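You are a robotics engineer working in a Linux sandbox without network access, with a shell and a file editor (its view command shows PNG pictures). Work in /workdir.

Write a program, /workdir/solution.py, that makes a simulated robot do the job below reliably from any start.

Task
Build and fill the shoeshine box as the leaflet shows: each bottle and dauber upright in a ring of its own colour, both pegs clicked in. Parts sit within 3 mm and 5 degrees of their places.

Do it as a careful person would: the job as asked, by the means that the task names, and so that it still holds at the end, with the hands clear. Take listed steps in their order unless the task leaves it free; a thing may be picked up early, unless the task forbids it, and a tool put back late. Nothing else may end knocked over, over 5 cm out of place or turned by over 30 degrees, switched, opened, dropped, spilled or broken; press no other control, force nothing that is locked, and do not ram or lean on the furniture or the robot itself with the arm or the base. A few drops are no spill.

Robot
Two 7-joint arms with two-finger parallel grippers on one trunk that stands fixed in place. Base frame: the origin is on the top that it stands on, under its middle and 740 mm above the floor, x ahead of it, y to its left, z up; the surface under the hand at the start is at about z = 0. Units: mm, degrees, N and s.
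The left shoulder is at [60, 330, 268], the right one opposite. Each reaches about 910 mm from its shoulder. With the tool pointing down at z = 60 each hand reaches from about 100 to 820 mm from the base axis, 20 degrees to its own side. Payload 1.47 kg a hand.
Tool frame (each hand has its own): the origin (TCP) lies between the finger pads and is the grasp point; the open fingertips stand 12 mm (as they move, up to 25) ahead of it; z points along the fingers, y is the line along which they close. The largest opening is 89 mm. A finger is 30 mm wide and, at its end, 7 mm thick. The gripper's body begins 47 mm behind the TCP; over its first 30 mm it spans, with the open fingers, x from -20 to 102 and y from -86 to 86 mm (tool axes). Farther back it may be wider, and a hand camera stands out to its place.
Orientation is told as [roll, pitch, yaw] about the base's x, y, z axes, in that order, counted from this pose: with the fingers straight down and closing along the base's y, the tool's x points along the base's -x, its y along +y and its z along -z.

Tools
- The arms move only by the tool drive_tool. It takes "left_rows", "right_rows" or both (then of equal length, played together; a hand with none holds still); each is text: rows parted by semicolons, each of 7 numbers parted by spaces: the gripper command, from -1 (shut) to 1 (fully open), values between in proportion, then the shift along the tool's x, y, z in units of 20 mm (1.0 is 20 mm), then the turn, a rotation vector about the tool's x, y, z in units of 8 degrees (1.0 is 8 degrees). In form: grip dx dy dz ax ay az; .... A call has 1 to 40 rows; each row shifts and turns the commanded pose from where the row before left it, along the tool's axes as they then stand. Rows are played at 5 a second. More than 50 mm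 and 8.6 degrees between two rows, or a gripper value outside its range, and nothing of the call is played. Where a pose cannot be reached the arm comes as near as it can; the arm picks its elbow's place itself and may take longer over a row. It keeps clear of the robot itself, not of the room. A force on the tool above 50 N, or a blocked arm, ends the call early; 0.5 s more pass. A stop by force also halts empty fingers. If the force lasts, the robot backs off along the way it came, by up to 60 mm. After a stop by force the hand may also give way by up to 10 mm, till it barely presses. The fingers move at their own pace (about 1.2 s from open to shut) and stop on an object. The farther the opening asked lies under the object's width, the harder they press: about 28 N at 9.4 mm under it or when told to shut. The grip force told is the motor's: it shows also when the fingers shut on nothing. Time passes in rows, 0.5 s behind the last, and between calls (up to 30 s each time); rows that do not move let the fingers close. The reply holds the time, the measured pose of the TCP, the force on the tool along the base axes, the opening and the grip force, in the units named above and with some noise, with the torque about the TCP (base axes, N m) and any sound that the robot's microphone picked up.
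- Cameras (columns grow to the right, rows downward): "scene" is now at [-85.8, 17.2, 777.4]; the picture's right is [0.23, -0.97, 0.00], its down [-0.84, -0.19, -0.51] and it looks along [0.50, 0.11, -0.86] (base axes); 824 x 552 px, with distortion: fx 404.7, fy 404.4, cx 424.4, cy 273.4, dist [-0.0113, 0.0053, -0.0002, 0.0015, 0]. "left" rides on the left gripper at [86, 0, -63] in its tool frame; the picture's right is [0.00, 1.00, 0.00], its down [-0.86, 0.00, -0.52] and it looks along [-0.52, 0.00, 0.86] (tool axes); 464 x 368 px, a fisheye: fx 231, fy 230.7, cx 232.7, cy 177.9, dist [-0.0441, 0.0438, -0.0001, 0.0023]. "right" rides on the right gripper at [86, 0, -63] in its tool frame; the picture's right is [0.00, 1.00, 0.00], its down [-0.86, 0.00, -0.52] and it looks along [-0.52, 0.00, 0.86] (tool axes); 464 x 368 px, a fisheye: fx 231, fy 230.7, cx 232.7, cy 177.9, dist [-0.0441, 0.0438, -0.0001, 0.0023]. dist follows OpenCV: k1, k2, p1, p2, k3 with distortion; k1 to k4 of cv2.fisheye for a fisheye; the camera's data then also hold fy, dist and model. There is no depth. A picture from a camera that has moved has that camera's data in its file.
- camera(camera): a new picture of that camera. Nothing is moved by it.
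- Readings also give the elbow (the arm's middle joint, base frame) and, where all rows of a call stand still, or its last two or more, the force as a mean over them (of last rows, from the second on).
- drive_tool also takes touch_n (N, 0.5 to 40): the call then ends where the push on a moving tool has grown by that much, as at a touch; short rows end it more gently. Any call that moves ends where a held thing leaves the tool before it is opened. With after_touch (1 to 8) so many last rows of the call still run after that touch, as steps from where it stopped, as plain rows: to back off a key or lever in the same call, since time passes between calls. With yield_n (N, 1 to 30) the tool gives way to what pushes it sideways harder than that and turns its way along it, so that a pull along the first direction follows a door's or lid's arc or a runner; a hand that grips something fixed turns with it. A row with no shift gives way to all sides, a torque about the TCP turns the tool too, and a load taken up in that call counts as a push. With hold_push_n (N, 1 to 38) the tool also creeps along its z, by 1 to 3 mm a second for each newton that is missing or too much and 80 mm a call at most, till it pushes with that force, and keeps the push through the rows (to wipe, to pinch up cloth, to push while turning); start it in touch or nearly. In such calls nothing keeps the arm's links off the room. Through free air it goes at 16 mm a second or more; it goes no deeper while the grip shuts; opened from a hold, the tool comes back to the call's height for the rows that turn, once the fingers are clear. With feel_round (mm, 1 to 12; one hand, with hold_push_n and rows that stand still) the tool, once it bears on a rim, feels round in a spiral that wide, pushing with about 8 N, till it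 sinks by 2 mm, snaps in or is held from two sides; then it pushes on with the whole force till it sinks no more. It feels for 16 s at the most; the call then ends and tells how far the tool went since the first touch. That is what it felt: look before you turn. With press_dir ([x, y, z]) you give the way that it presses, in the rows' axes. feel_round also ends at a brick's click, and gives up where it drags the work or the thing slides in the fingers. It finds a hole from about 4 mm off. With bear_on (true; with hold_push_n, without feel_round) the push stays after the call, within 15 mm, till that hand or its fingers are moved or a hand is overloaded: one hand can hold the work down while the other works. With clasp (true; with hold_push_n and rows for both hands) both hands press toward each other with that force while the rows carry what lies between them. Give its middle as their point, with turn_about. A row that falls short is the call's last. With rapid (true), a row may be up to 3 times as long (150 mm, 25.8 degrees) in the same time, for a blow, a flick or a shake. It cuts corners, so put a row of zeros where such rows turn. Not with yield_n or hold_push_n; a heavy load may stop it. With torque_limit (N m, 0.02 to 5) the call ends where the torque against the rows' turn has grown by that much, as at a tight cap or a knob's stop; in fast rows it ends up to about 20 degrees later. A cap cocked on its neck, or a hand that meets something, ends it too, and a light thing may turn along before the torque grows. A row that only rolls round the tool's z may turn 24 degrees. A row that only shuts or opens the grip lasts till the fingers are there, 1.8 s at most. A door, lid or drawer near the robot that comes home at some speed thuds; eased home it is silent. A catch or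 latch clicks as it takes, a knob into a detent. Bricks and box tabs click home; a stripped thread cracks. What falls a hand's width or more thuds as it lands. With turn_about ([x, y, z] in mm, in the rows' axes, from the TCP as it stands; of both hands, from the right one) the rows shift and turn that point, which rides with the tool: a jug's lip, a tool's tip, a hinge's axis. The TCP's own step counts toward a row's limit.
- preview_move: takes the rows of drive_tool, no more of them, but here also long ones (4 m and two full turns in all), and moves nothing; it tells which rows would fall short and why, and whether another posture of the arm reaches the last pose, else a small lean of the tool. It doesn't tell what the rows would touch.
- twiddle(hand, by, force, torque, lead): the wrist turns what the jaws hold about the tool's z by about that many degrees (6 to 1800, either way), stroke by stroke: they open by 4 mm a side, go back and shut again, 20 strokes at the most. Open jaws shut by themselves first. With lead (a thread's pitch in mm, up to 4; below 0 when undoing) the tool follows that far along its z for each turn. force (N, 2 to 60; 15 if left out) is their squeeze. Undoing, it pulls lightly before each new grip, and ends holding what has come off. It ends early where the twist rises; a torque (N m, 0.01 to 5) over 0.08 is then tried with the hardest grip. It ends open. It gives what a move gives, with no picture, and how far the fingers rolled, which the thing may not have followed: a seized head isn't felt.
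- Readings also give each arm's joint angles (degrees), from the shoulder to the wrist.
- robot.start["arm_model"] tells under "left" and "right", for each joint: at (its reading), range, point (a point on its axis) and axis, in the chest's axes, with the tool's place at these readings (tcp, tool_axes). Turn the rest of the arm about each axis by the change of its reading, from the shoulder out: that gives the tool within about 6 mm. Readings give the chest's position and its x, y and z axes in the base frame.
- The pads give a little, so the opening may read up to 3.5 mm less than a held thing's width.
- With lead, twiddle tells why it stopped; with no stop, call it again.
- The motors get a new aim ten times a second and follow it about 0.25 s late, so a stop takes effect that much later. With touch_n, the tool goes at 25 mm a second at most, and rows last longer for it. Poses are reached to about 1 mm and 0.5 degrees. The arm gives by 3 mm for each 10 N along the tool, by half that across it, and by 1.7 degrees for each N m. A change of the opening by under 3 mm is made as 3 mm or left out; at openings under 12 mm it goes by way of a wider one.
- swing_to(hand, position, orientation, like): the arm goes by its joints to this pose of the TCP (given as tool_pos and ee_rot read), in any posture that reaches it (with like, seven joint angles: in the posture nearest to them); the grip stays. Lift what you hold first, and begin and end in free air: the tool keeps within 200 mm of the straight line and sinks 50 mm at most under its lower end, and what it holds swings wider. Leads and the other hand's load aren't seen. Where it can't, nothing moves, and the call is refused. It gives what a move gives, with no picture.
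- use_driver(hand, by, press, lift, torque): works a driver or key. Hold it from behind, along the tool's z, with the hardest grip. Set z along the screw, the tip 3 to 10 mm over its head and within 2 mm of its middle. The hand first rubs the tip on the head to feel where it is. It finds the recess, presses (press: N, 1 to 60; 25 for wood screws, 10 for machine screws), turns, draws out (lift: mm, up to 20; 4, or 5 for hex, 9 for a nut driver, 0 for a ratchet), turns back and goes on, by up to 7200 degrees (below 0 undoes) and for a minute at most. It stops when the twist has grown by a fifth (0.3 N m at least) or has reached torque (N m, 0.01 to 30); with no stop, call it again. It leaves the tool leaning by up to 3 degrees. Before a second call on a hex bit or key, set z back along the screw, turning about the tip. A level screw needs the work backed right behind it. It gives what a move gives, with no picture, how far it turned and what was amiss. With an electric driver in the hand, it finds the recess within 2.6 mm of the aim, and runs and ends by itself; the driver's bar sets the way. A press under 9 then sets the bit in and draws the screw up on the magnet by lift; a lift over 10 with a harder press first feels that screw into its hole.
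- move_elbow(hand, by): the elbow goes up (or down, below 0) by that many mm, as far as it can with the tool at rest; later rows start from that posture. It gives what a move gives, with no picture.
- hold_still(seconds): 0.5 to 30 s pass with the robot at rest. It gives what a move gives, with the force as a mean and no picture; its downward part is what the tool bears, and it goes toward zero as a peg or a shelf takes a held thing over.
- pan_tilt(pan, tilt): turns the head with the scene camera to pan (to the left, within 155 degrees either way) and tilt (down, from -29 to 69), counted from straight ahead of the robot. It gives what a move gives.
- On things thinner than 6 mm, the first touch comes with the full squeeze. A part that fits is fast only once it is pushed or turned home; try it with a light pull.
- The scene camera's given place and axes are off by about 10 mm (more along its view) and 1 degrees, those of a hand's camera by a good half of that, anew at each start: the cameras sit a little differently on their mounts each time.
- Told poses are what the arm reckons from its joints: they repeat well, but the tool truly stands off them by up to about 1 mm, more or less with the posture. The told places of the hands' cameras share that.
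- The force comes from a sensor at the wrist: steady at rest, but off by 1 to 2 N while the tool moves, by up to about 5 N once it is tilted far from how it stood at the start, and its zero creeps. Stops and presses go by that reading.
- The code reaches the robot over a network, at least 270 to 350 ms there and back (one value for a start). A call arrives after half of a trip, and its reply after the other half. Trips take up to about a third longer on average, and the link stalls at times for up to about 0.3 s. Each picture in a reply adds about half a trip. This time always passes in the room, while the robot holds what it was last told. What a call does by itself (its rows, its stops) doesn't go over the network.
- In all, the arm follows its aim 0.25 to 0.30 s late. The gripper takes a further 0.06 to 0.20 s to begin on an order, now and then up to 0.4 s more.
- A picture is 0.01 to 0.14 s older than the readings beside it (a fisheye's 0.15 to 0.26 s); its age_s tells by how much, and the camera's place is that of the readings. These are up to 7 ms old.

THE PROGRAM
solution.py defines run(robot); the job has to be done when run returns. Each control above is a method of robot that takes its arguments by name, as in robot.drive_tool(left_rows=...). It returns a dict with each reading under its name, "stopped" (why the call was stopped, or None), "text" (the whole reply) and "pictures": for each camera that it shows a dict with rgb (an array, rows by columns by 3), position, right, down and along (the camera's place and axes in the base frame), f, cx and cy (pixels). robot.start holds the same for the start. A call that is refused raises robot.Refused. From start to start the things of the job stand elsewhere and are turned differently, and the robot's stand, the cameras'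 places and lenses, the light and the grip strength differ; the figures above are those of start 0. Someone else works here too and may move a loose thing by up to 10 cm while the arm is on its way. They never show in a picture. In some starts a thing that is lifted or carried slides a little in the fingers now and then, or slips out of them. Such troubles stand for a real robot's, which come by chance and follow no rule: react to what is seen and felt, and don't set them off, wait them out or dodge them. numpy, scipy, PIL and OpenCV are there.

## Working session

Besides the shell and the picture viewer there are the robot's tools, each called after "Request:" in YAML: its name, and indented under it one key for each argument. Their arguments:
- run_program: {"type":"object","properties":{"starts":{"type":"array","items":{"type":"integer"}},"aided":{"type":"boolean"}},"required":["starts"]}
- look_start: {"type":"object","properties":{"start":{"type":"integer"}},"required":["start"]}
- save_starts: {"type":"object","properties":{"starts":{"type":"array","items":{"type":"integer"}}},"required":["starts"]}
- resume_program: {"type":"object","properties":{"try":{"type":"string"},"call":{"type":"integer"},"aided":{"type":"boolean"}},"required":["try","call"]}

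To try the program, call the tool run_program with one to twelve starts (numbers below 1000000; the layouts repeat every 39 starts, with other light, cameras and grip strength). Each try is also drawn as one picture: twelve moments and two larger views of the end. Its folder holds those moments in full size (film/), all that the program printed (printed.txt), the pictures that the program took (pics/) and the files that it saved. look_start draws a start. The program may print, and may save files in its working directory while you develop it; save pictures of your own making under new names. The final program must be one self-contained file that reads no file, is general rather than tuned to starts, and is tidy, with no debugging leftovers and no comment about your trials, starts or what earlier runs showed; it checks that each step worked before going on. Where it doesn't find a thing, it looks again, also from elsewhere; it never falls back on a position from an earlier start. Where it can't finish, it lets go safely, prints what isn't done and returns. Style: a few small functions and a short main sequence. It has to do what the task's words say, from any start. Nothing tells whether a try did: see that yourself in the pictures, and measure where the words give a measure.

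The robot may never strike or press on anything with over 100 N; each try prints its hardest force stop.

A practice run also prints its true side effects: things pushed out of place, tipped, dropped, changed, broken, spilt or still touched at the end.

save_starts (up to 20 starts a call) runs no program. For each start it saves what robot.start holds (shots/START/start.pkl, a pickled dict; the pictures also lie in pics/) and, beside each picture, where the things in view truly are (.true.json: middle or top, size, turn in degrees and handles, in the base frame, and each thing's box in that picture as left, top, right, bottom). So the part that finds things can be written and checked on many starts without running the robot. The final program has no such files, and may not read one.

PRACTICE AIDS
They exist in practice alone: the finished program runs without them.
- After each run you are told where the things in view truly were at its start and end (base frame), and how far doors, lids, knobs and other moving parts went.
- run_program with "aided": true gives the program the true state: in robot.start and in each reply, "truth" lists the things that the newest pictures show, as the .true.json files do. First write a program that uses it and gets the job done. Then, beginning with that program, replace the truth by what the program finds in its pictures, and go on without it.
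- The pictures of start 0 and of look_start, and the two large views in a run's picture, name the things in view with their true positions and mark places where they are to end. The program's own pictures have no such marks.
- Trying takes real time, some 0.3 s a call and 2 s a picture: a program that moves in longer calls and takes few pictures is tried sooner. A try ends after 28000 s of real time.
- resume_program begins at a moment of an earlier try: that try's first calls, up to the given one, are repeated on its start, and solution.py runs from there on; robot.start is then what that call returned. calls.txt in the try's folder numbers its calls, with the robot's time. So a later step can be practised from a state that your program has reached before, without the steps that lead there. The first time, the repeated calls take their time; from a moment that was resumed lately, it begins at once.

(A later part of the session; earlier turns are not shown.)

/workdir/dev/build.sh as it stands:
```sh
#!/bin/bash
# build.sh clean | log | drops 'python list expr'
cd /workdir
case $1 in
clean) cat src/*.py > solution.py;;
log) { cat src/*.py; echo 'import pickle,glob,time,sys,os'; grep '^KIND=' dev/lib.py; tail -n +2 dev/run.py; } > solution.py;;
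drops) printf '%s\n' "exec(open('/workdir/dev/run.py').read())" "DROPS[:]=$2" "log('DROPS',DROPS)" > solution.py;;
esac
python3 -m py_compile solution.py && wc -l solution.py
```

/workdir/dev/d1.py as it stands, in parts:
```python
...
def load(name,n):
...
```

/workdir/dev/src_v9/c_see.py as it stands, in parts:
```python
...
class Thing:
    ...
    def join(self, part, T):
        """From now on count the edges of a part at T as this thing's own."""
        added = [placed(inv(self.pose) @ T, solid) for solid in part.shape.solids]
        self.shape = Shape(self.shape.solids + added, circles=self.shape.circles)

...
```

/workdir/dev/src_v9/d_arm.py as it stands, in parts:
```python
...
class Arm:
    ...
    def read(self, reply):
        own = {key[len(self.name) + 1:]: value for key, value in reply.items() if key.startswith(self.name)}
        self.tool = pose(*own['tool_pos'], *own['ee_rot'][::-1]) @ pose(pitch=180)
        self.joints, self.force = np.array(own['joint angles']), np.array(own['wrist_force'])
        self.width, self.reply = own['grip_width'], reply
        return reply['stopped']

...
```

```bash
cd /workdir && ls runs/047_start357 runs/047_start357/film | head -40; cat runs/047_start357/printed.txt | cut -c1-300 | head; ls dev/*.sh; cat dev/s.sh
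```

```text
runs/047_start357:
calls.txt
film
film.png
pics
printed.txt
solution.py

runs/047_start357/film:
00_0s.png
01_38s.png
02_73s.png
03_125s.png
04_175s.png
05_248s.png
06_385s.png
07_536s.png
08_700s.png
09_820s.png
10_969s.png
11_1133s.png
peg: stopped in row 6 (right hand): the held thing left the tool; the commanded pose is now the measured one
the box is built and filled
dev/build.sh
dev/l.sh
dev/s.sh
#!/bin/bash
# s.sh RUN : compact summary per try
for d in /workdir/runs/$1*; do echo "== $(basename $d) $(tail -1 $d/log.txt | cut -c1-20)"; awk '/^[0-9]+ (take|set_down|hand_over|review|drag)/&&!/FAILED/{ if($2=="take") printf "%s%s:%s%s",sep,$1,substr($3,1,1),($5~/^\[/?substr($4,1,3):substr($4,1,3)"-"substr($5,1,1)); else printf " %s:%s",$1,toupper($2); sep=" "} /^[0-9]+ insert/{if($3!="True")printf "!"} /FAILED|REFUSED|heard.: .[^s]|left the|leaves|DROPPED|^[0-9]+ search|force on the tool (is|rose|went)/{printf "\n   %s\n",substr($0,1,170)} END{print ""}' $d/log.txt | grep -v '^ *$'; done
```

View /workdir/runs/047_start357/film.png

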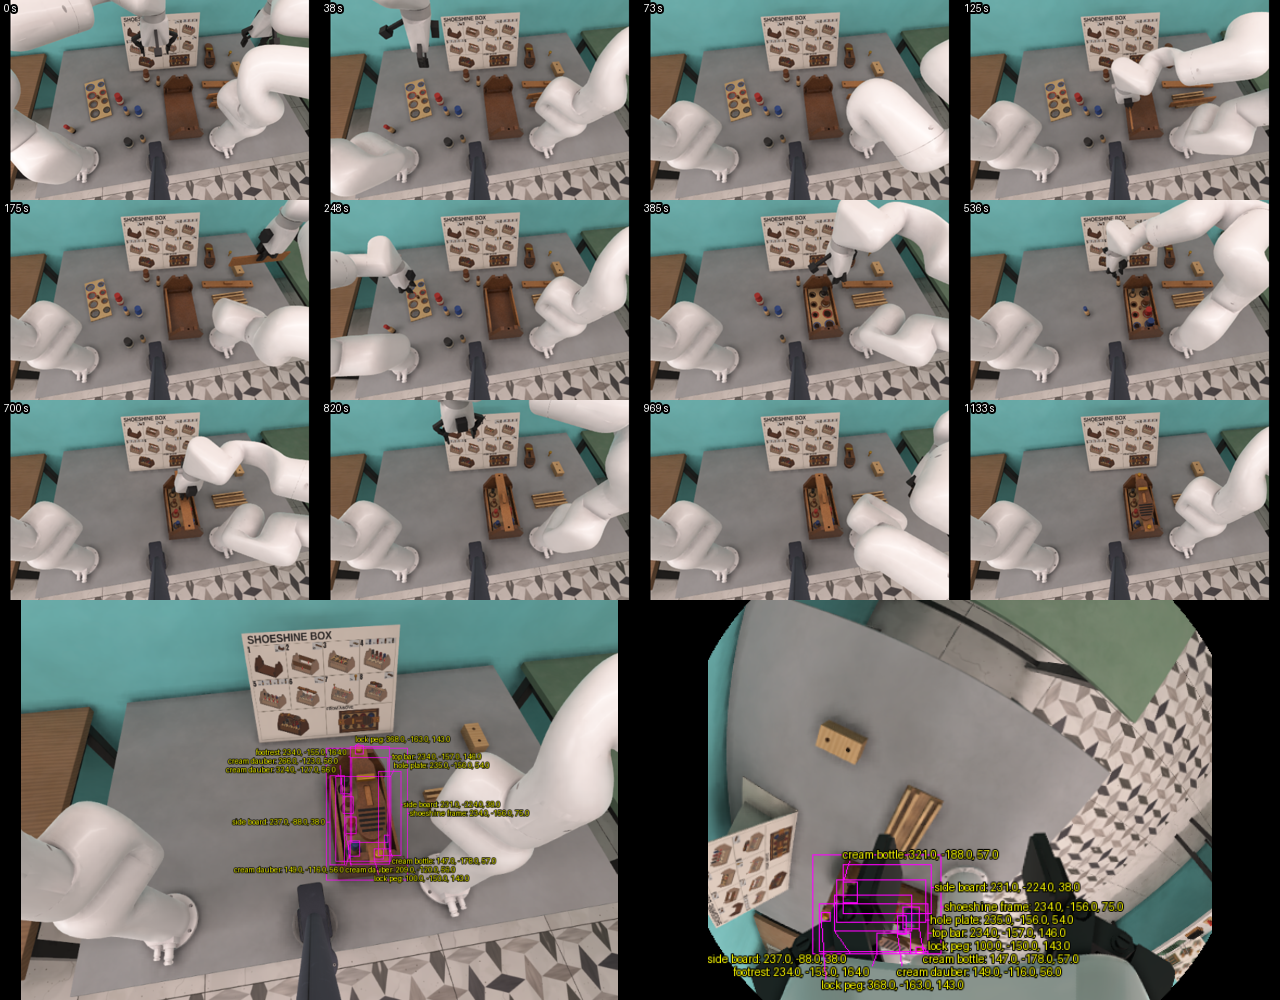

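```bash
cd /workdir && cat > dev/end047.py <<'E'
import numpy as np
# frame; boards; bottles; daubers; plate; bar; rest; pegs  (x, y, z, yaw), copied from the run's report
D={
347:dict(f=(387,15,-174),b=[(381,83,38,6),(394,-52,38,-174)],bo=[(298,32,57),(356,38,57),(414,45,57),(473,51,57)],d=[(304,-29,56),(362,-23,56),(420,-15,56),(478,-11,56)],p=(388,16,54,6),bar=(388,15,146,-174),r=(388,15,164,6),pg=[(521,29,143),(254,1,143)]),
348:dict(f=(296,-79,-93),b=[(228,-75,38,-93),(364,-83,38,-94)],bo=[(328,6,57),(324,-52,57),(321,-110,57),(317,-167,57)],d=[(266,11,56),(262,-47,56),(258,-106,56),(256,-165,56)],p=(295,-79,54,-93),bar=(296,-79,146,87),r=(295,-78,164,-93),pg=[(304,55,143),(288,-213,143)]),
349:dict(f=(303,188,-89),b=[(371,189,38,-89),(236,187,38,-89)],bo=[(328,276,57),(329,217,57),(331,159,57),(331,101,57)],d=[(266,275,56),(267,217,56),(268,158,56),(270,99,56)],p=(303,188,54,-89),bar=(304,188,146,-89),r=(303,188,164,-88),pg=[(306,54,143),(300,322,143)]),
350:dict(f=(250,-86,-26),b=[(280,-25,38,-26),(221,-147,38,-26)],bo=[(317,-149,57),(265,-123,57),(212,-98,57),(160,-72,57)],d=[(344,-95,56),(291,-67,56),(240,-42,56),(187,-16,56)],p=(251,-86,54,154),bar=(251,-86,146,-26),r=(251,-85,164,154),pg=[(371,-145,143),(130,-27,143)]),
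351:dict(f=(386,84,-165),b=[(368,150,38,15),(404,19,38,-165)],bo=[(477,81,57),(422,66,57),(366,52,57),(310,36,57)],d=[(461,140,56),(404,126,56),(348,111,56),(293,96,56)],p=(386,84,54,-165),bar=(386,84,146,-165),r=(385,85,164,-164),pg=[(515,120,143),(257,49,143)]),
352:dict(f=(244,-91,-4),b=[(250,-24,38,-4),(239,-159,38,-4)],bo=[(329,-125,57),(271,-121,57),(212,-116,57),(155,-111,57)],d=[(333,-64,56),(274,-58,56),(217,-54,56),(159,-49,56)],p=(243,-91,54,176),bar=(243,-91,146,-4),r=(243,-90,164,176),pg=[(110,-82,143),(378,-101,143)]),
353:dict(f=(222,41,6),b=[(216,109,38,6),(230,-26,38,6)],bo=[(311,24,57),(254,18,57),(196,11,57),(140,6,57)],d=[(304,85,56),(248,80,56),(189,74,56),(132,67,56)],p=(222,42,54,-174),bar=(223,42,146,6),r=(223,43,164,-174),pg=[(89,28,143),(356,55,143)]),
354:dict(f=(284,-130,-172),b=[(275,-63,38,8),(293,-197,38,8)],bo=[(195,-116,57),(252,-108,57),(310,-101,57),(368,-93,57)],d=[(202,-178,56),(261,-170,56),(318,-162,56),(375,-153,56)],p=(284,-131,54,8),bar=(284,-130,146,8),r=(285,-131,164,8),pg=[(151,-148,143),(417,-113,143)]),
355:dict(f=(327,70,-96),b=[(259,77,38,84),(394,63,38,-96)],bo=[(362,154,57),(355,96,57),(351,39,57),(345,-19,57)],d=[(300,161,56),(293,103,56),(289,45,56),(283,-14,56)],p=(326,70,54,-95),bar=(327,70,146,-96),r=(326,70,164,-96),pg=[(314,-63,143),(340,204,143)]),
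356:dict(f=(312,-128,-84),b=[(379,-122,38,96),(244,-136,38,96)],bo=[(329,-39,57),(335,-95,57),(341,-152,57),(347,-211,57)],d=[(268,-45,56),(272,-102,56),(279,-160,56),(286,-218,56)],p=(311,-128,54,-84),bar=(312,-128,146,96),r=(311,-128,164,-84),pg=[(326,-261,143),(298,5,143)]),
357:dict(f=(234,-156,177),b=[(231,-224,38,-3),(237,-88,38,-3)],bo=[(321,-188,57),None,None,(147,-178,57)],d=[(324,-127,56),(266,-123,56),(209,-120,56),(149,-116,56)],p=(235,-156,54,177),bar=(234,-157,146,-3),r=(234,-155,164,178),pg=[(368,-163,143),(100,-150,143)]),
358:dict(f=(321,44,-5),b=[(327,112,38,-5),(314,-24,38,-5)],bo=[(404,10,57),(346,16,57),(289,20,57),(231,25,57)],d=[(411,73,56),(352,77,56),(294,80,56),(236,87,56)],p=(321,44,54,175),bar=(321,45,146,175),r=(321,45,164,175),pg=[(454,33,143),(187,56,143)]),
}
def loc(o,yaw,p):
    a=np.radians(yaw);R=np.array([[np.cos(a),np.sin(a)],[-np.sin(a),np.cos(a)]]);return R@(np.array(p[:2])-o[:2])
w=lambda a:(a+90)%180-90
for s,d in D.items():
    f=np.array(d['f'],float);p=np.array(d['p'],float)
    b=max(np.hypot(*(abs(loc(f,f[2],q))-[0,68])) for q in d['b'])
    bo=max(np.hypot(*(loc(p,p[3],q)-[x,27])) for q,x in zip(d['bo'],(-87,-29,29,87)) if q)
    da=max(np.hypot(*(loc(p,p[3],q)-[x,-35])) for q,x in zip(d['d'],(-87,-29,29,87)))
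    pg=max(np.hypot(*(abs(loc(f,f[2],q))-[134,0])) for q in d['pg'])
    c=[np.hypot(*loc(f,f[2],d[k])) for k in('p','bar','r')]
    ang=max(abs(w(q[3]-f[2])) for q in d['b']+[d['p'],d['bar'],d['r']])
    print(s,'board %.1f bottle %.1f dauber %.1f plate %.1f bar %.1f rest %.1f peg %.1f  max angle %.0f  rest-vs-plate %d'%(b,bo,da,*c,pg,ang,(d['r'][3]-p[3]+180)%360-180))
E
python3 dev/end047.py
python3 - <<'E'
import glob,cv2,numpy as np,json
for s in (347,357): print(sorted(glob.glob(f'/workdir/runs/047_start{s}/pics/*'))[-6:], len(glob.glob(f'/workdir/runs/047_start{s}/pics/*.png')))
print(cv2.imread('/workdir/runs/047_start357/film/07_536s.png').shape)
E
```

```text
347 board 1.2 bottle 1.9 dauber 1.6 plate 1.4 bar 1.0 rest 1.0 peg 0.7  max angle 0  rest-vs-plate 0
348 board 0.5 bottle 1.6 dauber 1.9 plate 1.0 bar 0.0 rest 1.4 peg 1.0  max angle 1  rest-vs-plate 0
349 board 1.0 bottle 0.7 dauber 1.5 plate 0.0 bar 1.0 rest 0.0 peg 0.7  max angle 1  rest-vs-plate 1
350 board 0.8 bottle 1.2 dauber 2.4 plate 1.0 bar 1.0 rest 1.4 peg 0.6  max angle 0  rest-vs-plate 0
351 board 0.8 bottle 1.9 dauber 1.2 plate 0.0 bar 0.0 rest 1.4 peg 1.4  max angle 1  rest-vs-plate 1
352 board 1.5 bottle 1.5 dauber 2.0 plate 1.0 bar 1.0 rest 1.4 peg 0.7  max angle 0  rest-vs-plate 0
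353 board 1.2 bottle 1.7 dauber 1.2 plate 1.0 bar 1.4 rest 2.2 peg 1.0  max angle 0  rest-vs-plate 0
354 board 0.6 bottle 1.8 dauber 0.9 plate 1.0 bar 0.0 rest 1.4 peg 1.7  max angle 0  rest-vs-plate 0
355 board 0.6 bottle 1.6 dauber 1.8 plate 1.0 bar 0.0 rest 1.0 peg 1.2  max angle 1  rest-vs-plate -1
356 board 1.3 bottle 2.0 dauber 1.4 plate 1.0 bar 0.0 rest 1.0 peg 0.3  max angle 0  rest-vs-plate 0
357 board 0.6 bottle 0.7 dauber 1.4 plate 1.0 bar 1.0 rest 1.0 peg 1.0  max angle 1  rest-vs-plate 1
358 board 1.1 bottle 2.1 dauber 1.8 plate 0.0 bar 1.0 rest 1.0 peg 0.8  max angle 0  rest-vs-plate 0
['/workdir/runs/047_start347/pics/876_right.json', '/workdir/runs/047_start347/pics/876_right.png', '/workdir/runs/047_start347/pics/878_right.json', '/workdir/runs/047_start347/pics/878_right.png', '/workdir/runs/047_start347/pics/882_right.json', '/workdir/runs/047_start347/pics/882_right.png'] 162
['/workdir/runs/047_start357/pics/611_right.json', '/workdir/runs/047_start357/pics/611_right.png', '/workdir/runs/047_start357/pics/613_right.json', '/workdir/runs/047_start357/pics/613_right.png', '/workdir/runs/047_start357/pics/619_right.json', '/workdir/runs/047_start357/pics/619_right.png'] 96
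(400, 640, 3)
```

```bash
cd /workdir && sed -n '300,306p' runs/047_start358/calls.txt | cut -c1-220; cat runs/047_start358/pics/$(ls runs/047_start358/pics | grep json | tail -1) | head -c 900; echo; grep -n -i "force\|stop" runs/047_start347/calls.txt | cut -c1-200 | head
```

```text
300 576.7 s drive_tool
301 578.3 s drive_tool
302 580.3 s drive_tool
303 582.7 s drive_tool
304 585.8 s swing_to
305 586.1 s preview_move
306 587.2 s drive_tool
{"position": [255.9, 45.0, 238.7], "right": [0.0797, 0.9967, 0.0173], "down": [0.854, -0.0772, 0.5145], "along": [0.5141, -0.0262, -0.8574], "f": 231.0, "cx": 232.7, "cy": 177.9, "fy": 230.7, "dist": [-0.0441, 0.0438, -0.0001, 0.0023], "model": "fisheye", "age_s": 0.23}
```

```bash
cd /workdir && cat > dev/col047.py <<'E'
import glob,json,cv2,numpy as np,re,sys
src=open('/workdir/dev/end047.py').read().split('def loc')[0]; exec(src)
tiles=[]
for s,d in D.items():
    px,py,_,yaw=d['p'];a=np.radians(yaw)
    u,v=np.meshgrid(np.arange(-140,140,.7),np.arange(85,-85,-.7))
    def warp(f,z):
        j=json.load(open(f));im=cv2.imread(f[:-4]+'png')
        P=np.dstack([px+u*np.cos(a)-v*np.sin(a),py+u*np.sin(a)+v*np.cos(a),z+0*u])-j['position']
        x,y,zz=P@j['right'],P@j['down'],P@j['along'];r=np.hypot(x,y)+1e-9;t=np.arctan2(r,zz)
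        sc=t*np.polyval(np.r_[j['dist'][::-1],1],t*t)/r
        return cv2.remap(im,np.float32(j['cx']+j['f']*x*sc),np.float32(j['cy']+j['fy']*y*sc),cv2.INTER_CUBIC)
    fs=sorted(glob.glob(f'/workdir/runs/047_start{s}/pics/*.json'),key=lambda f:int(f.split('/')[-1].split('_')[0]))
    # pictures taken just after a dauber went in: low camera close to the box
    low=[f for f in fs if 'scene' not in f and (lambda p:np.hypot(p[0]-px,p[1]-py)<230 and p[2]<185)(json.load(open(f))['position'])]
    k=fs.index(low[-1])
    nxt=[f for f in fs[k+1:] if (lambda p:np.hypot(p[0]-px,p[1]-py)<200 and p[2]>300)(json.load(open(f))['position'])]
    t=cv2.resize(cv2.imread(nxt[0][:-4]+'png'),None,fx=.92,fy=.92)
    cv2.putText(t,f'{s} {nxt[0].split("/")[-1][:-5]}',(5,18),0,.6,(0,255,255),2);tiles.append(t)
cv2.imwrite('/workdir/v/col047.png',np.vstack([np.hstack(tiles[i:i+4]) for i in range(0,12,4)]))
E
python3 dev/col047.py
```

```text
(no output)
```

View /workdir/v/col047.png

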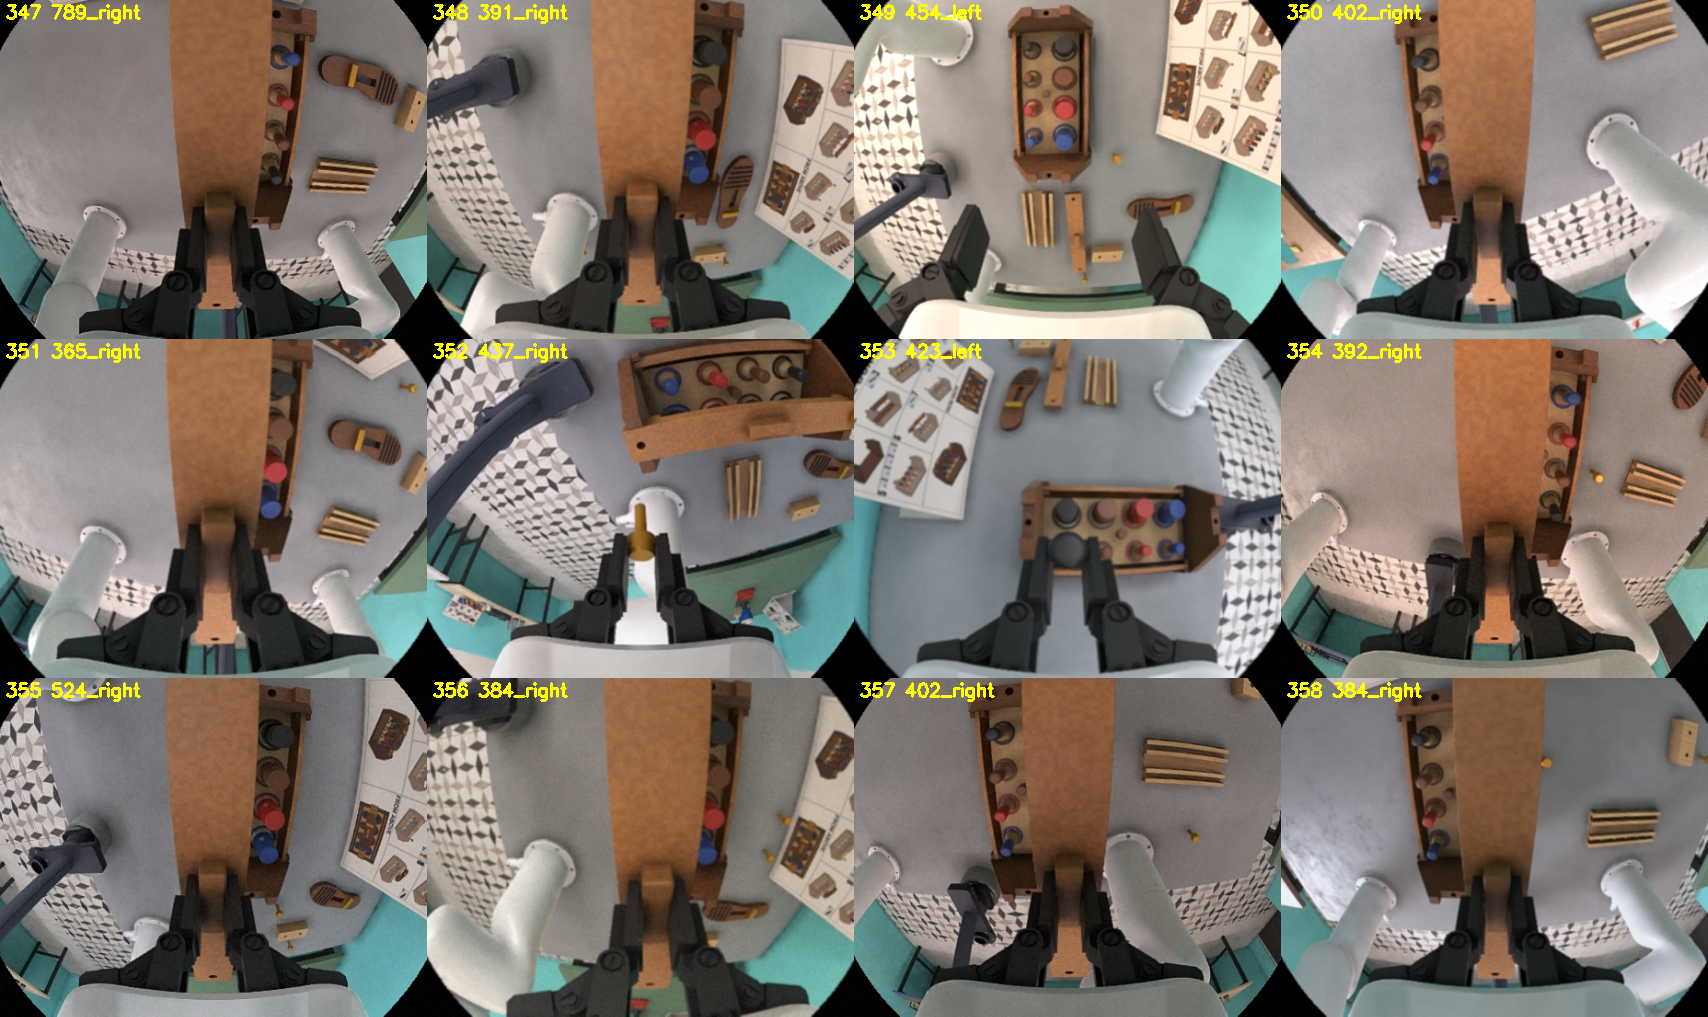

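```bash
cd /workdir && cat > dev/mont.py <<'E'
import glob,json,cv2,numpy as np,sys
run=sys.argv[1]
fs=sorted(glob.glob(f'/workdir/runs/{run}/pics/*.json'),key=lambda f:int(f.split('/')[-1].split('_')[0]))
if len(sys.argv)==2:
    print(' | '.join(f.split('/')[-1][:-5].replace('_right','r').replace('_left','l')+' %d,%d,%d'%tuple(json.load(open(f))['position']) for f in fs if 'scene' not in f)); sys.exit()
tiles=[]
for n in sys.argv[2:]:
    f=[f for f in fs if int(f.split('/')[-1].split('_')[0])==int(n)][0]
    t=cv2.imread(f[:-4]+'png'); cv2.putText(t,f.split('/')[-1][:-5],(5,18),0,.6,(0,255,255),2); tiles.append(t)
while len(tiles)%3: tiles.append(tiles[0]*0)
cv2.imwrite('/workdir/v/m.png',np.vstack([np.hstack(tiles[i:i+3]) for i in range(0,len(tiles),3)]))
E
python3 dev/mont.py 047_start356 | tr '|' '\n' | tail -48 | tr '\n' '|'; echo; echo; python3 dev/mont.py 047_start353 | tr '|' '\n' | tail -26 | tr '\n' '|'; echo; echo; python3 dev/mont.py 047_start347 | tr '|' '\n' | sed -n '13,60p' | tr '\n' '|'; echo; echo; python3 dev/mont.py 047_start349 | tr '|' '\n' | tail -40 | tr '\n' '|'
```

```text
 377r 338,-566,188 | 384r 243,-47,353 | 386r 244,-46,270 | 392r 305,-41,239 | 399r 602,-206,188 | 407r 353,71,353 | 409r 350,71,279 | 415r 349,73,252 | 431r 590,-97,188 | 440r 407,-232,352 | 442r 403,-230,279 | 447r 405,-225,253 | 464r 636,-441,187 | 474l 381,602,462 | 477l 528,300,487 | 480l 472,-11,456 | 483l 199,-42,455 | 487l 329,204,456 | 490l 156,693,436 | 494r 381,-602,463 | 497r 530,-298,489 | 500r 473,13,457 | 503r 200,44,458 | 506r 331,-203,457 | 509r 156,-693,437 | 517r 549,-286,207 | 524r 712,-406,208 | 531r 526,-486,208 | 539r 703,-404,187 | 549l 380,603,462 | 552l 528,300,487 | 555l 472,-12,455 | 558l 199,-42,456 | 561l 330,204,455 | 564l 156,694,435 | 569r 381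,-602,463 | 572r 530,-299,489 | 575r 473,13,457 | 578r 200,44,457 | 581r 330,-202,457 | 584r 156,-693,437 | 592r 551,-286,207 | 599r 712,-408,207 | 606r 527,-488,206 | 613r 716,-405,164 | 622r 367,0,330 | 624r 365,-1,238 | 627r 301,-6,215|

 477r 407,122,279 | 482r 408,123,251 | 498r 626,-514,188 | 508r 102,112,352 | 510r 100,112,277 | 515r 98,113,250 | 533r 463,-324,188 | 542l 381,602,462 | 545l 529,299,488 | 548l 472,-13,456 | 551l 199,-43,456 | 554l 329,203,456 | 557l 155,693,436 | 562r 380,-602,463 | 565r 529,-299,489 | 568r 472,13,456 | 571r 198,44,457 | 574r 328,-204,457 | 577r 155,-694,437 | 585r 354,-205,209 | 591r 538,-292,209 | 597r 370,-406,208 | 603r 426,-368,188 | 612r 162,-32,353 | 614r 161,-32,262 | 618r 156,33,238|

 053r 328,-204,457 | 056r 155,-693,437 | 066r 288,-153,188 | 076r 470,14,353 | 079r 470,14,268 | 088r 480,-44,134 | 104r 237,-279,224 | 113r 422,66,389 | 116r 422,67,307 | 133r 420,66,389 | 135r 421,69,307 | 152r 420,67,388 | 154r 419,68,308 | 171r 171,-250,387 | 184l 380,602,463 | 187l 529,300,487 | 190l 472,-12,456 | 194l 199,-44,456 | 197l 330,203,456 | 200l 156,693,436 | 205r 380,-603,463 | 208r 528,-300,488 | 211r 471,12,457 | 214r 198,43,457 | 218r 328,-204,458 | 221r 155,-694,437 | 229r 125,-201,247 | 236r 245,-124,218 | 244r 180,-252,246 | 251r 167,-279,208 | 260r 442,78,373 | 262r 441,79,290 | 268r 443,90,151 | 290l 520,323,187 | 302l 381,603,462 | 305l 529,300,488 | 308l 473,-12,456 | 311l 199,-43,456 | 314l 329,204,457 | 318l 156,694,437 | 322r 379,-603,463 | 325r 528,-300,488 | 328r 470,12,457 | 331r 198,43,457 | 334r 328,-204,457 | 337r 155,-694,437 | 346l 375,436,209 | 352l 552,338,209 |

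 514r 360,276,267 | 519r 300,273,242 | 527r 360,279,349 | 529r 359,278,265 | 536r 300,276,236 | 544r 484,-399,189 | 551r 347,128,354 | 553r 347,128,278 | 558r 347,128,251 | 580l 522,3,189 | 588l 385,323,352 | 590l 384,323,277 | 596l 383,323,252 | 617r 710,-95,189 | 626r 366,296,355 | 629r 368,294,258 | 654r 368,294,354 | 656r 366,295,259 | 682r 366,294,352 | 684r 365,295,257 | 709r 545,16,353 | 721l 380,602,463 | 724l 529,299,488 | 728l 472,-13,456 | 731l 199,-44,456 | 734l 330,203,456 | 737l 155,693,436 | 741r 379,-602,463 | 744r 528,-299,489 | 747r 471,13,457 | 750r 199,44,457 | 753r 329,-204,457 | 756r 155,-694,437 | 764r 365,-7,208 | 771r 566,4,207 | 778r 476,-176,207 | 790l 426,-110,186 | 799l 374,124,354 | 801l 371,124,261 | 804l 307,122,237|
```

```bash
cd /workdir && python3 dev/mont.py 047_start356 464 497 524 539 599 613 && cp v/m.png v/m356.png && python3 dev/mont.py 047_start349 617 626 629 656 684 804 && cp v/m.png v/m349.png && python3 dev/mont.py 047_start347 104 113 116 135 154 171 && cp v/m.png v/m347.png; sed -n '215,240p' runs/047_start347/calls.txt | tr '\n' '|'
```

```text
215 461.9 s drive_tool|216 463.3 s drive_tool|217 466.1 s swing_to|218 466.4 s preview_move|219 467.9 s drive_tool|220 468.2 s camera|221 473.0 s drive_tool|222 473.3 s camera|223 479.6 s drive_tool|224 485.3 s drive_tool|225 486.9 s drive_tool|226 491.4 s drive_tool|227 491.6 s camera|228 493.4 s drive_tool|229 495.4 s drive_tool|230 497.0 s drive_tool|231 498.4 s drive_tool|232 499.8 s swing_to|233 500.1 s preview_move|234 501.7 s drive_tool|235 503.5 s drive_tool|236 506.8 s drive_tool|237 509.5 s drive_tool|238 511.8 s drive_tool|239 515.5 s swing_to|240 516.8 s swing_to|
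```

View /workdir/v/m356.png

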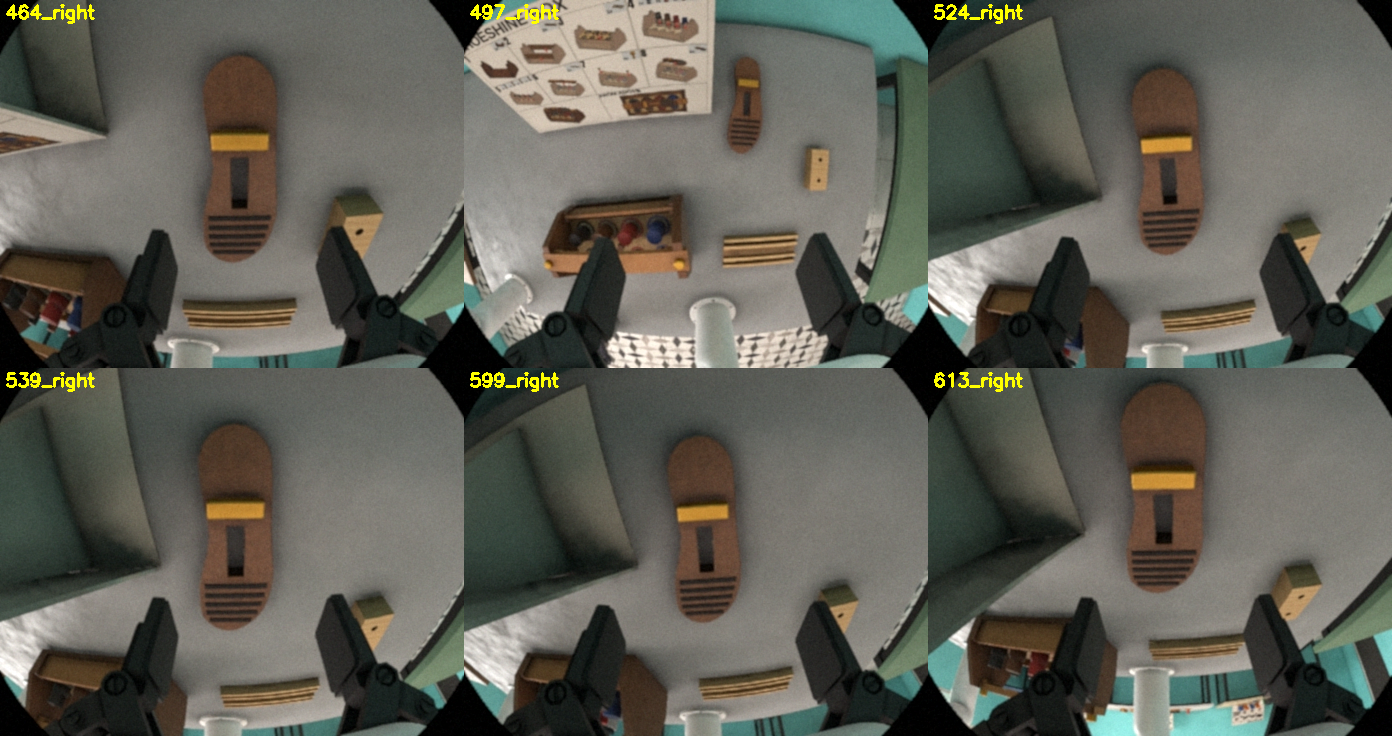

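View /workdir/v/m349.png

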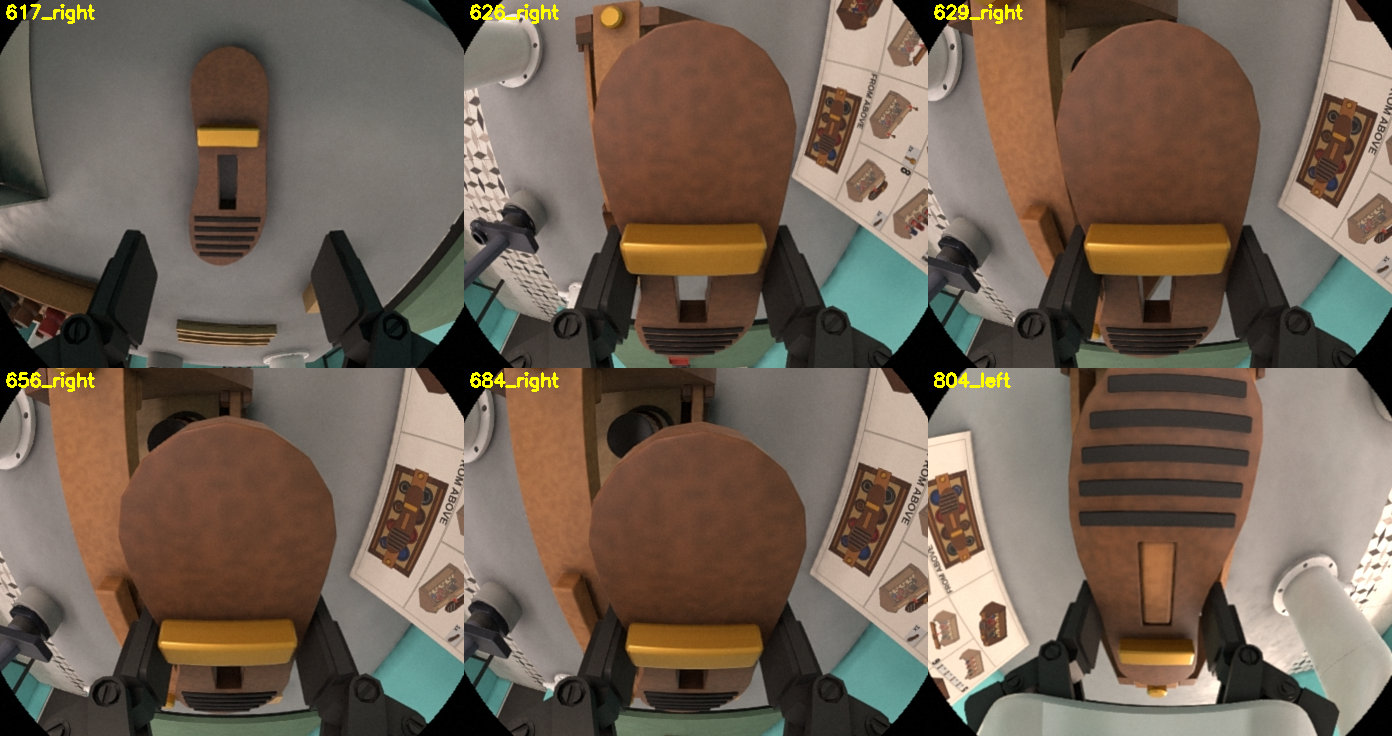

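View /workdir/v/m347.png

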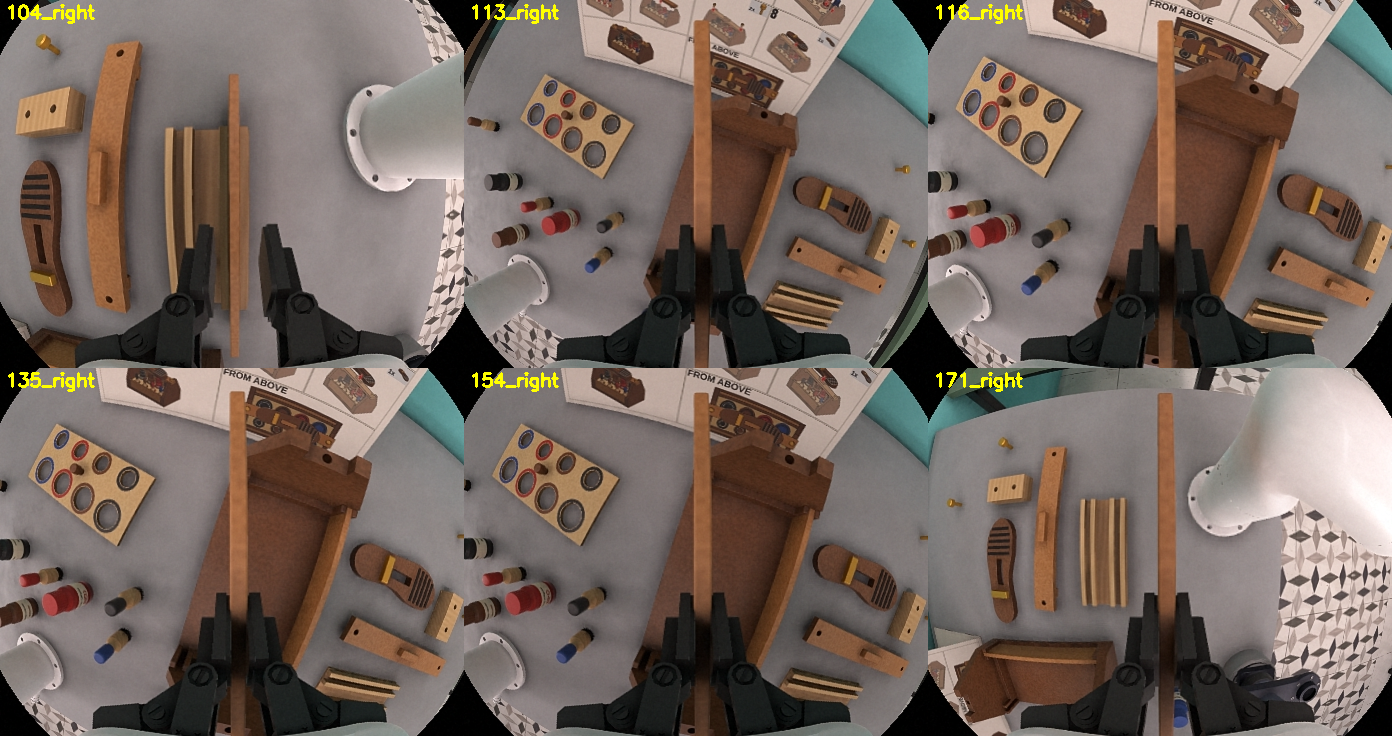

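```bash
cd /workdir && cp solution.py dev/solution_047.py && dev/build.sh log && cat dev/run.py | cut -c1-260
```

```text
1402 solution.py
exec(open('/workdir/dev/lib.py').read())
import traceback
LOG=open('log.txt','w'); N=[0]; TRUTH={}; TIME={}; SEEN={}; JOB=[None]; T0=time.time()
def log(*a): print(*a,file=LOG,flush=True)
def f1(v): return '['+' '.join('%.1f'%x for x in np.ravel(v))+']'
class Spy:
    def __init__(s,r): s.r=r; s.start=r.start; s.Refused=r.Refused
    def __getattr__(s,k):
        def call(**kw):
            N[0]+=1
            t0=time.time()
            try: r=getattr(s.r,k)(**kw); TIME[k]=TIME.get(k,0)+np.array([1,time.time()-t0])
            except s.r.Refused as e: log(N[0],k,'REFUSED',e); raise
            if r.get('truth'): TRUTH['t']=r['truth']; changes(r['truth'])
            h='left' if 'left_rows' in kw or kw.get('hand')=='left' else 'right'
            opt={a:b for a,b in kw.items() if not a.endswith('rows') and a!='press_dir'}
            if 'feel_round' in kw: log('  ',N[0],{a:b for a,b in r.items() if not a.startswith(('left','right','chest','head','text','pict','truth'))})
            snd={a:b for a,b in r.items() if a=='heard'}
            if k=='drive_tool' and (opt or r['stopped']) or snd: log('  ',N[0],h[0],opt,f1(r[h+'_tool_pos']),'F',f1(r[h+'_wrist_force']),'M',r[h+'_moment'],'w',r[h+'_grip_width'],snd or '',(r['stopped'] or '')[:160])
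            elif r.get('stopped'): log('  ',N[0],k,r['stopped'])
            elif k=='preview_move' and 'every row is in reach' not in r: log('  ',N[0],r['text'][:300])
            return r
        return call
ALL=[]
def changes(ts):
    for t in ts:
        if t['name'] not in KIND or any(o['name']==t['name'] and norm(np.subtract(o['centre'],t['centre']))<15 for o in ALL): continue
        if t['foot_top_z'][0]<9:
            if JOB[0] and len(ALL)>15: log(N[0],'NEWPLACE',t['name'],t['centre'],t['foot_top_z'],t['yaw'],'tools',*[f1(a.tool[:3,3]) for a in JOB[0].arms])
            ALL.append(t)
def true_err(t):
    c=[o for o in TRUTH.get('t',[]) if KIND.get(o['name'])==t.kind]
    if not c: return ''
    o=min(c,key=lambda o:norm(o['centre']-t.middle())); e=t.middle()-o['centre']
    return ' err%s'%f1(e)+(' tilt%.0f/%.0f'%(np.degrees(np.arccos(np.clip(t.pose[2,2],-1,1))),o['tilt']) if t.kind in ROUND or o['tilt']>3 else ' %.1f'%((yaw_of(t.pose)-o['yaw']+90)%180-90))
QUIET=[0]
_fit=fit
def fit(slacks,pictures,others=(),*a,**k):
    before={t:t.pose for t in slacks}; r=_fit(slacks,pictures,others,*a,**k)
    if len(pictures)<5 and not QUIET[0]:
        log('  ',N[0],'fit%d'%len(pictures),' | '.join('%s %s q%.2f%s'%(t,f1(between(before[t]@t.hinge,t.pose@t.hinge)),q,true_err(t)) for t,q in zip(slacks,r)))
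        p=pictures[-1]; old=SEEN.setdefault(N[0],[p.open,{}]); old[1].update({t:(before[t],slacks[t]) for t in slacks if t not in old[1]})
        pickle.dump((p.data,p.mount,old[0],[(t.kind,t.colour,old[1].get(t,[t.pose])[0],t.pose,t.hinge,old[1].get(t,[0,None])[1]) for t in {*old[1],*others}]),open('fit%03d.pkl'%N[0],'wb'))
    return r
_search=search
def search(thing,pictures,known,hunches,*a):
    QUIET[0]=1; t0=time.time(); r=_search(thing,pictures,known,hunches,*a); QUIET[0]=0
    log(N[0],'search%d'%len(pictures),thing,'q%.2f'%r,f1(thing.middle()),true_err(thing),'%.0fs'%(time.time()-t0))
    pickle.dump(([(p.data,p.mount) for p in pictures],(thing.kind,thing.colour,thing.pose),[(t.kind,t.colour,t.pose) for t in known],hunches,a,TRUTH.get('t')),open('search%03d_%s.pkl'%(N[0],str(thing).replace(' ','')),'wb'))
    return r
def dump(s): pickle.dump(([(t.kind,t.colour,t.pose,t.hinge) for t in s.built],[(t.kind,t.colour,t.pose,t.hinge) for t in s.about],[(t.kind,t.colour,t.pose,t.hinge) for t in s.loose],[{k:v for k,v in vars(a).items() if k in('mount','opening','model','held','pin
def traced(name):
    f=getattr(Job,name)
    def g(s,*a,**k):
        JOB[0]=s
        def show(x):
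            if isinstance(x,Grip):
                T=a[1].pose@x.tool; return '%s twist%.0f lean%.0f w%.0f'%(f1(T[:3,3]),a[0].twist(T),np.degrees(np.arcsin(-T[2,0])),x.width)
            return x.name if isinstance(x,Arm) else '' if isinstance(x,np.ndarray) else x
        log(N[0],name,*[show(x) for x in a if not isinstance(x,list)])
        try: return f(s,*a,**k)
        except Failed as e: log(N[0],name,'FAILED',e); raise
        finally:
            dump(s)
            if name=='survey': log('mounts',*[f1(between(np.eye(4),a.mount)) for a in s.arms])
    setattr(Job,name,g)
for _n in('survey','take','put','set_down','hand_over','review','drag','press'): traced(_n)
DROPS=[]; RNG=np.random.default_rng()
_put=Job.put
def put(s,arm,thing):
    key=thing.kind+('2' if thing.kind not in DROPS and any(t.kind==thing.kind for t in s.built) else '')
    if key in DROPS:
        DROPS.remove(key); T=pose(z=-RNG.uniform(0,60))@above(arm.tool); arm.move(T)
        G=arm.hub(s.goals(thing)[0]); d=(G-arm.tool)[:2,3]; far=norm(d); d=d/far; F=s.part('frame').pose
        if RNG.random()<.6:
            arm.move(above(T))
            for k in range(20):
                U=pose(*d*RNG.uniform(0,min(far,220)))@arm.tool
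                if norm(np.maximum(abs(placed(inv(F),U[:3,3])[:2])-[142,80],0))>90 and arm.ease(U,20,[])>0: arm.move(U); break
        d=d*RNG.uniform(0,14)
        rows='; '.join('%.3f %.4f %.4f %.4f 0 0 0'%((arm.pinch+6)/44.5-1,*(arm.tool[:3,:3].T@[*d,0]/20)) for _ in range(4))
        arm.call(arm.robot.drive_tool,**{arm.name+'_rows':rows}); arm.robot.hold_still(seconds=1); arm.fingers(0); log(N[0],'DROPPED',thing,f1(arm.tool[:3,3]),f1(d)); raise Failed('dropped on purpose')
    return _put(s,arm,thing)
Job.put=put
_fi=Arm.fingers
def fingers(s,w):
    r=_fi(s,w); log('  ',N[0],'fingers',w,'->',s.width,r or ''); return r
Arm.fingers=fingers
_in=Job.insert
def insert(s,arm,thing,base,seat,turn,legs):
    r=_in(s,arm,thing,base,seat,turn,legs); log(N[0],'insert',r,f1(between(base.pose@seat@turn,arm.tool@arm.held))); return r
Job.insert=insert
_lo=Arm.lower
def lower(s,T,*a):
    r=_lo(s,T,*a); log('  ',N[0],'lower %.1f'%r); return r
Arm.lower=lower
_run=run; REVIEWS=5; ONLY=[]
_build=Job.build
Job.build=lambda s,kind: (not ONLY or kind in ONLY) and _build(s,kind)
def run(robot):
    try: _run(Spy(robot))
    finally: log('END',N[0],'real %.0f'%(time.time()-T0),TIME)
def resumed(robot,name,n):
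    b,a,l,arms,*last=pickle.load(open('/workdir/runs/%s/state%03d.pkl'%(name,n),'rb')); spy=Spy(robot); N[0]=n
    spy.start=dict(robot.start,arm_model={'left':arms[0]['model'],'right':arms[1]['model']}); job=Job(spy); JOB[0]=job
    def mk(k,c,T,h): t=Thing(k,T,c); t.hinge=h; return t
    job.built,job.about,job.loose=[[mk(*x) for x in g] for g in(b,a,l)]
    for arm,d in zip(job.arms,arms): vars(arm).update(d); arm.read(spy.start)
    if last and last[0] is not None: job.last=job.loose[last[0]]
    return job
def truth_of(kind,near):
    return min([o for o in TRUTH['t'] if KIND.get(o['name'])==kind],key=lambda o:norm(np.subtract(o['centre'],near[:3,3])))
def bench(robot,name,n,count,size=(1.5,1.5,.5),seed=0,job=None):
    job=job or resumed(robot,name,n); arm=[a for a in job.arms if a.holds()][0]; thing=job.last; rng=np.random.default_rng(seed); w=Job.watch; res=[]
    def watch(s,arm,thing,base,pictures):
        r=w(s,arm,thing,base,pictures)
        if len(pictures)==2:
            e=rng.choice([-1,1],3)*size*rng.uniform(.5,1,3); F=s.part('frame').pose; F=pose(*arm.tool[:2,3],0,yaw_of(F)); s.shift_box(F@pose(e[0],e[1],yaw=e[2])@inv(F)); log(N[0],'INJECT',f1(e))
        return r
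    Job.watch=watch
    for k in range(count):
        n0=N[0]; ok=job.insert(arm,thing,*job.approach(arm,thing)); res.append((bool(ok),n0)); arm.move(pose(z=55)@arm.tool,pace=8)
    Job.watch=w; print(thing,res); return job,arm,thing
```

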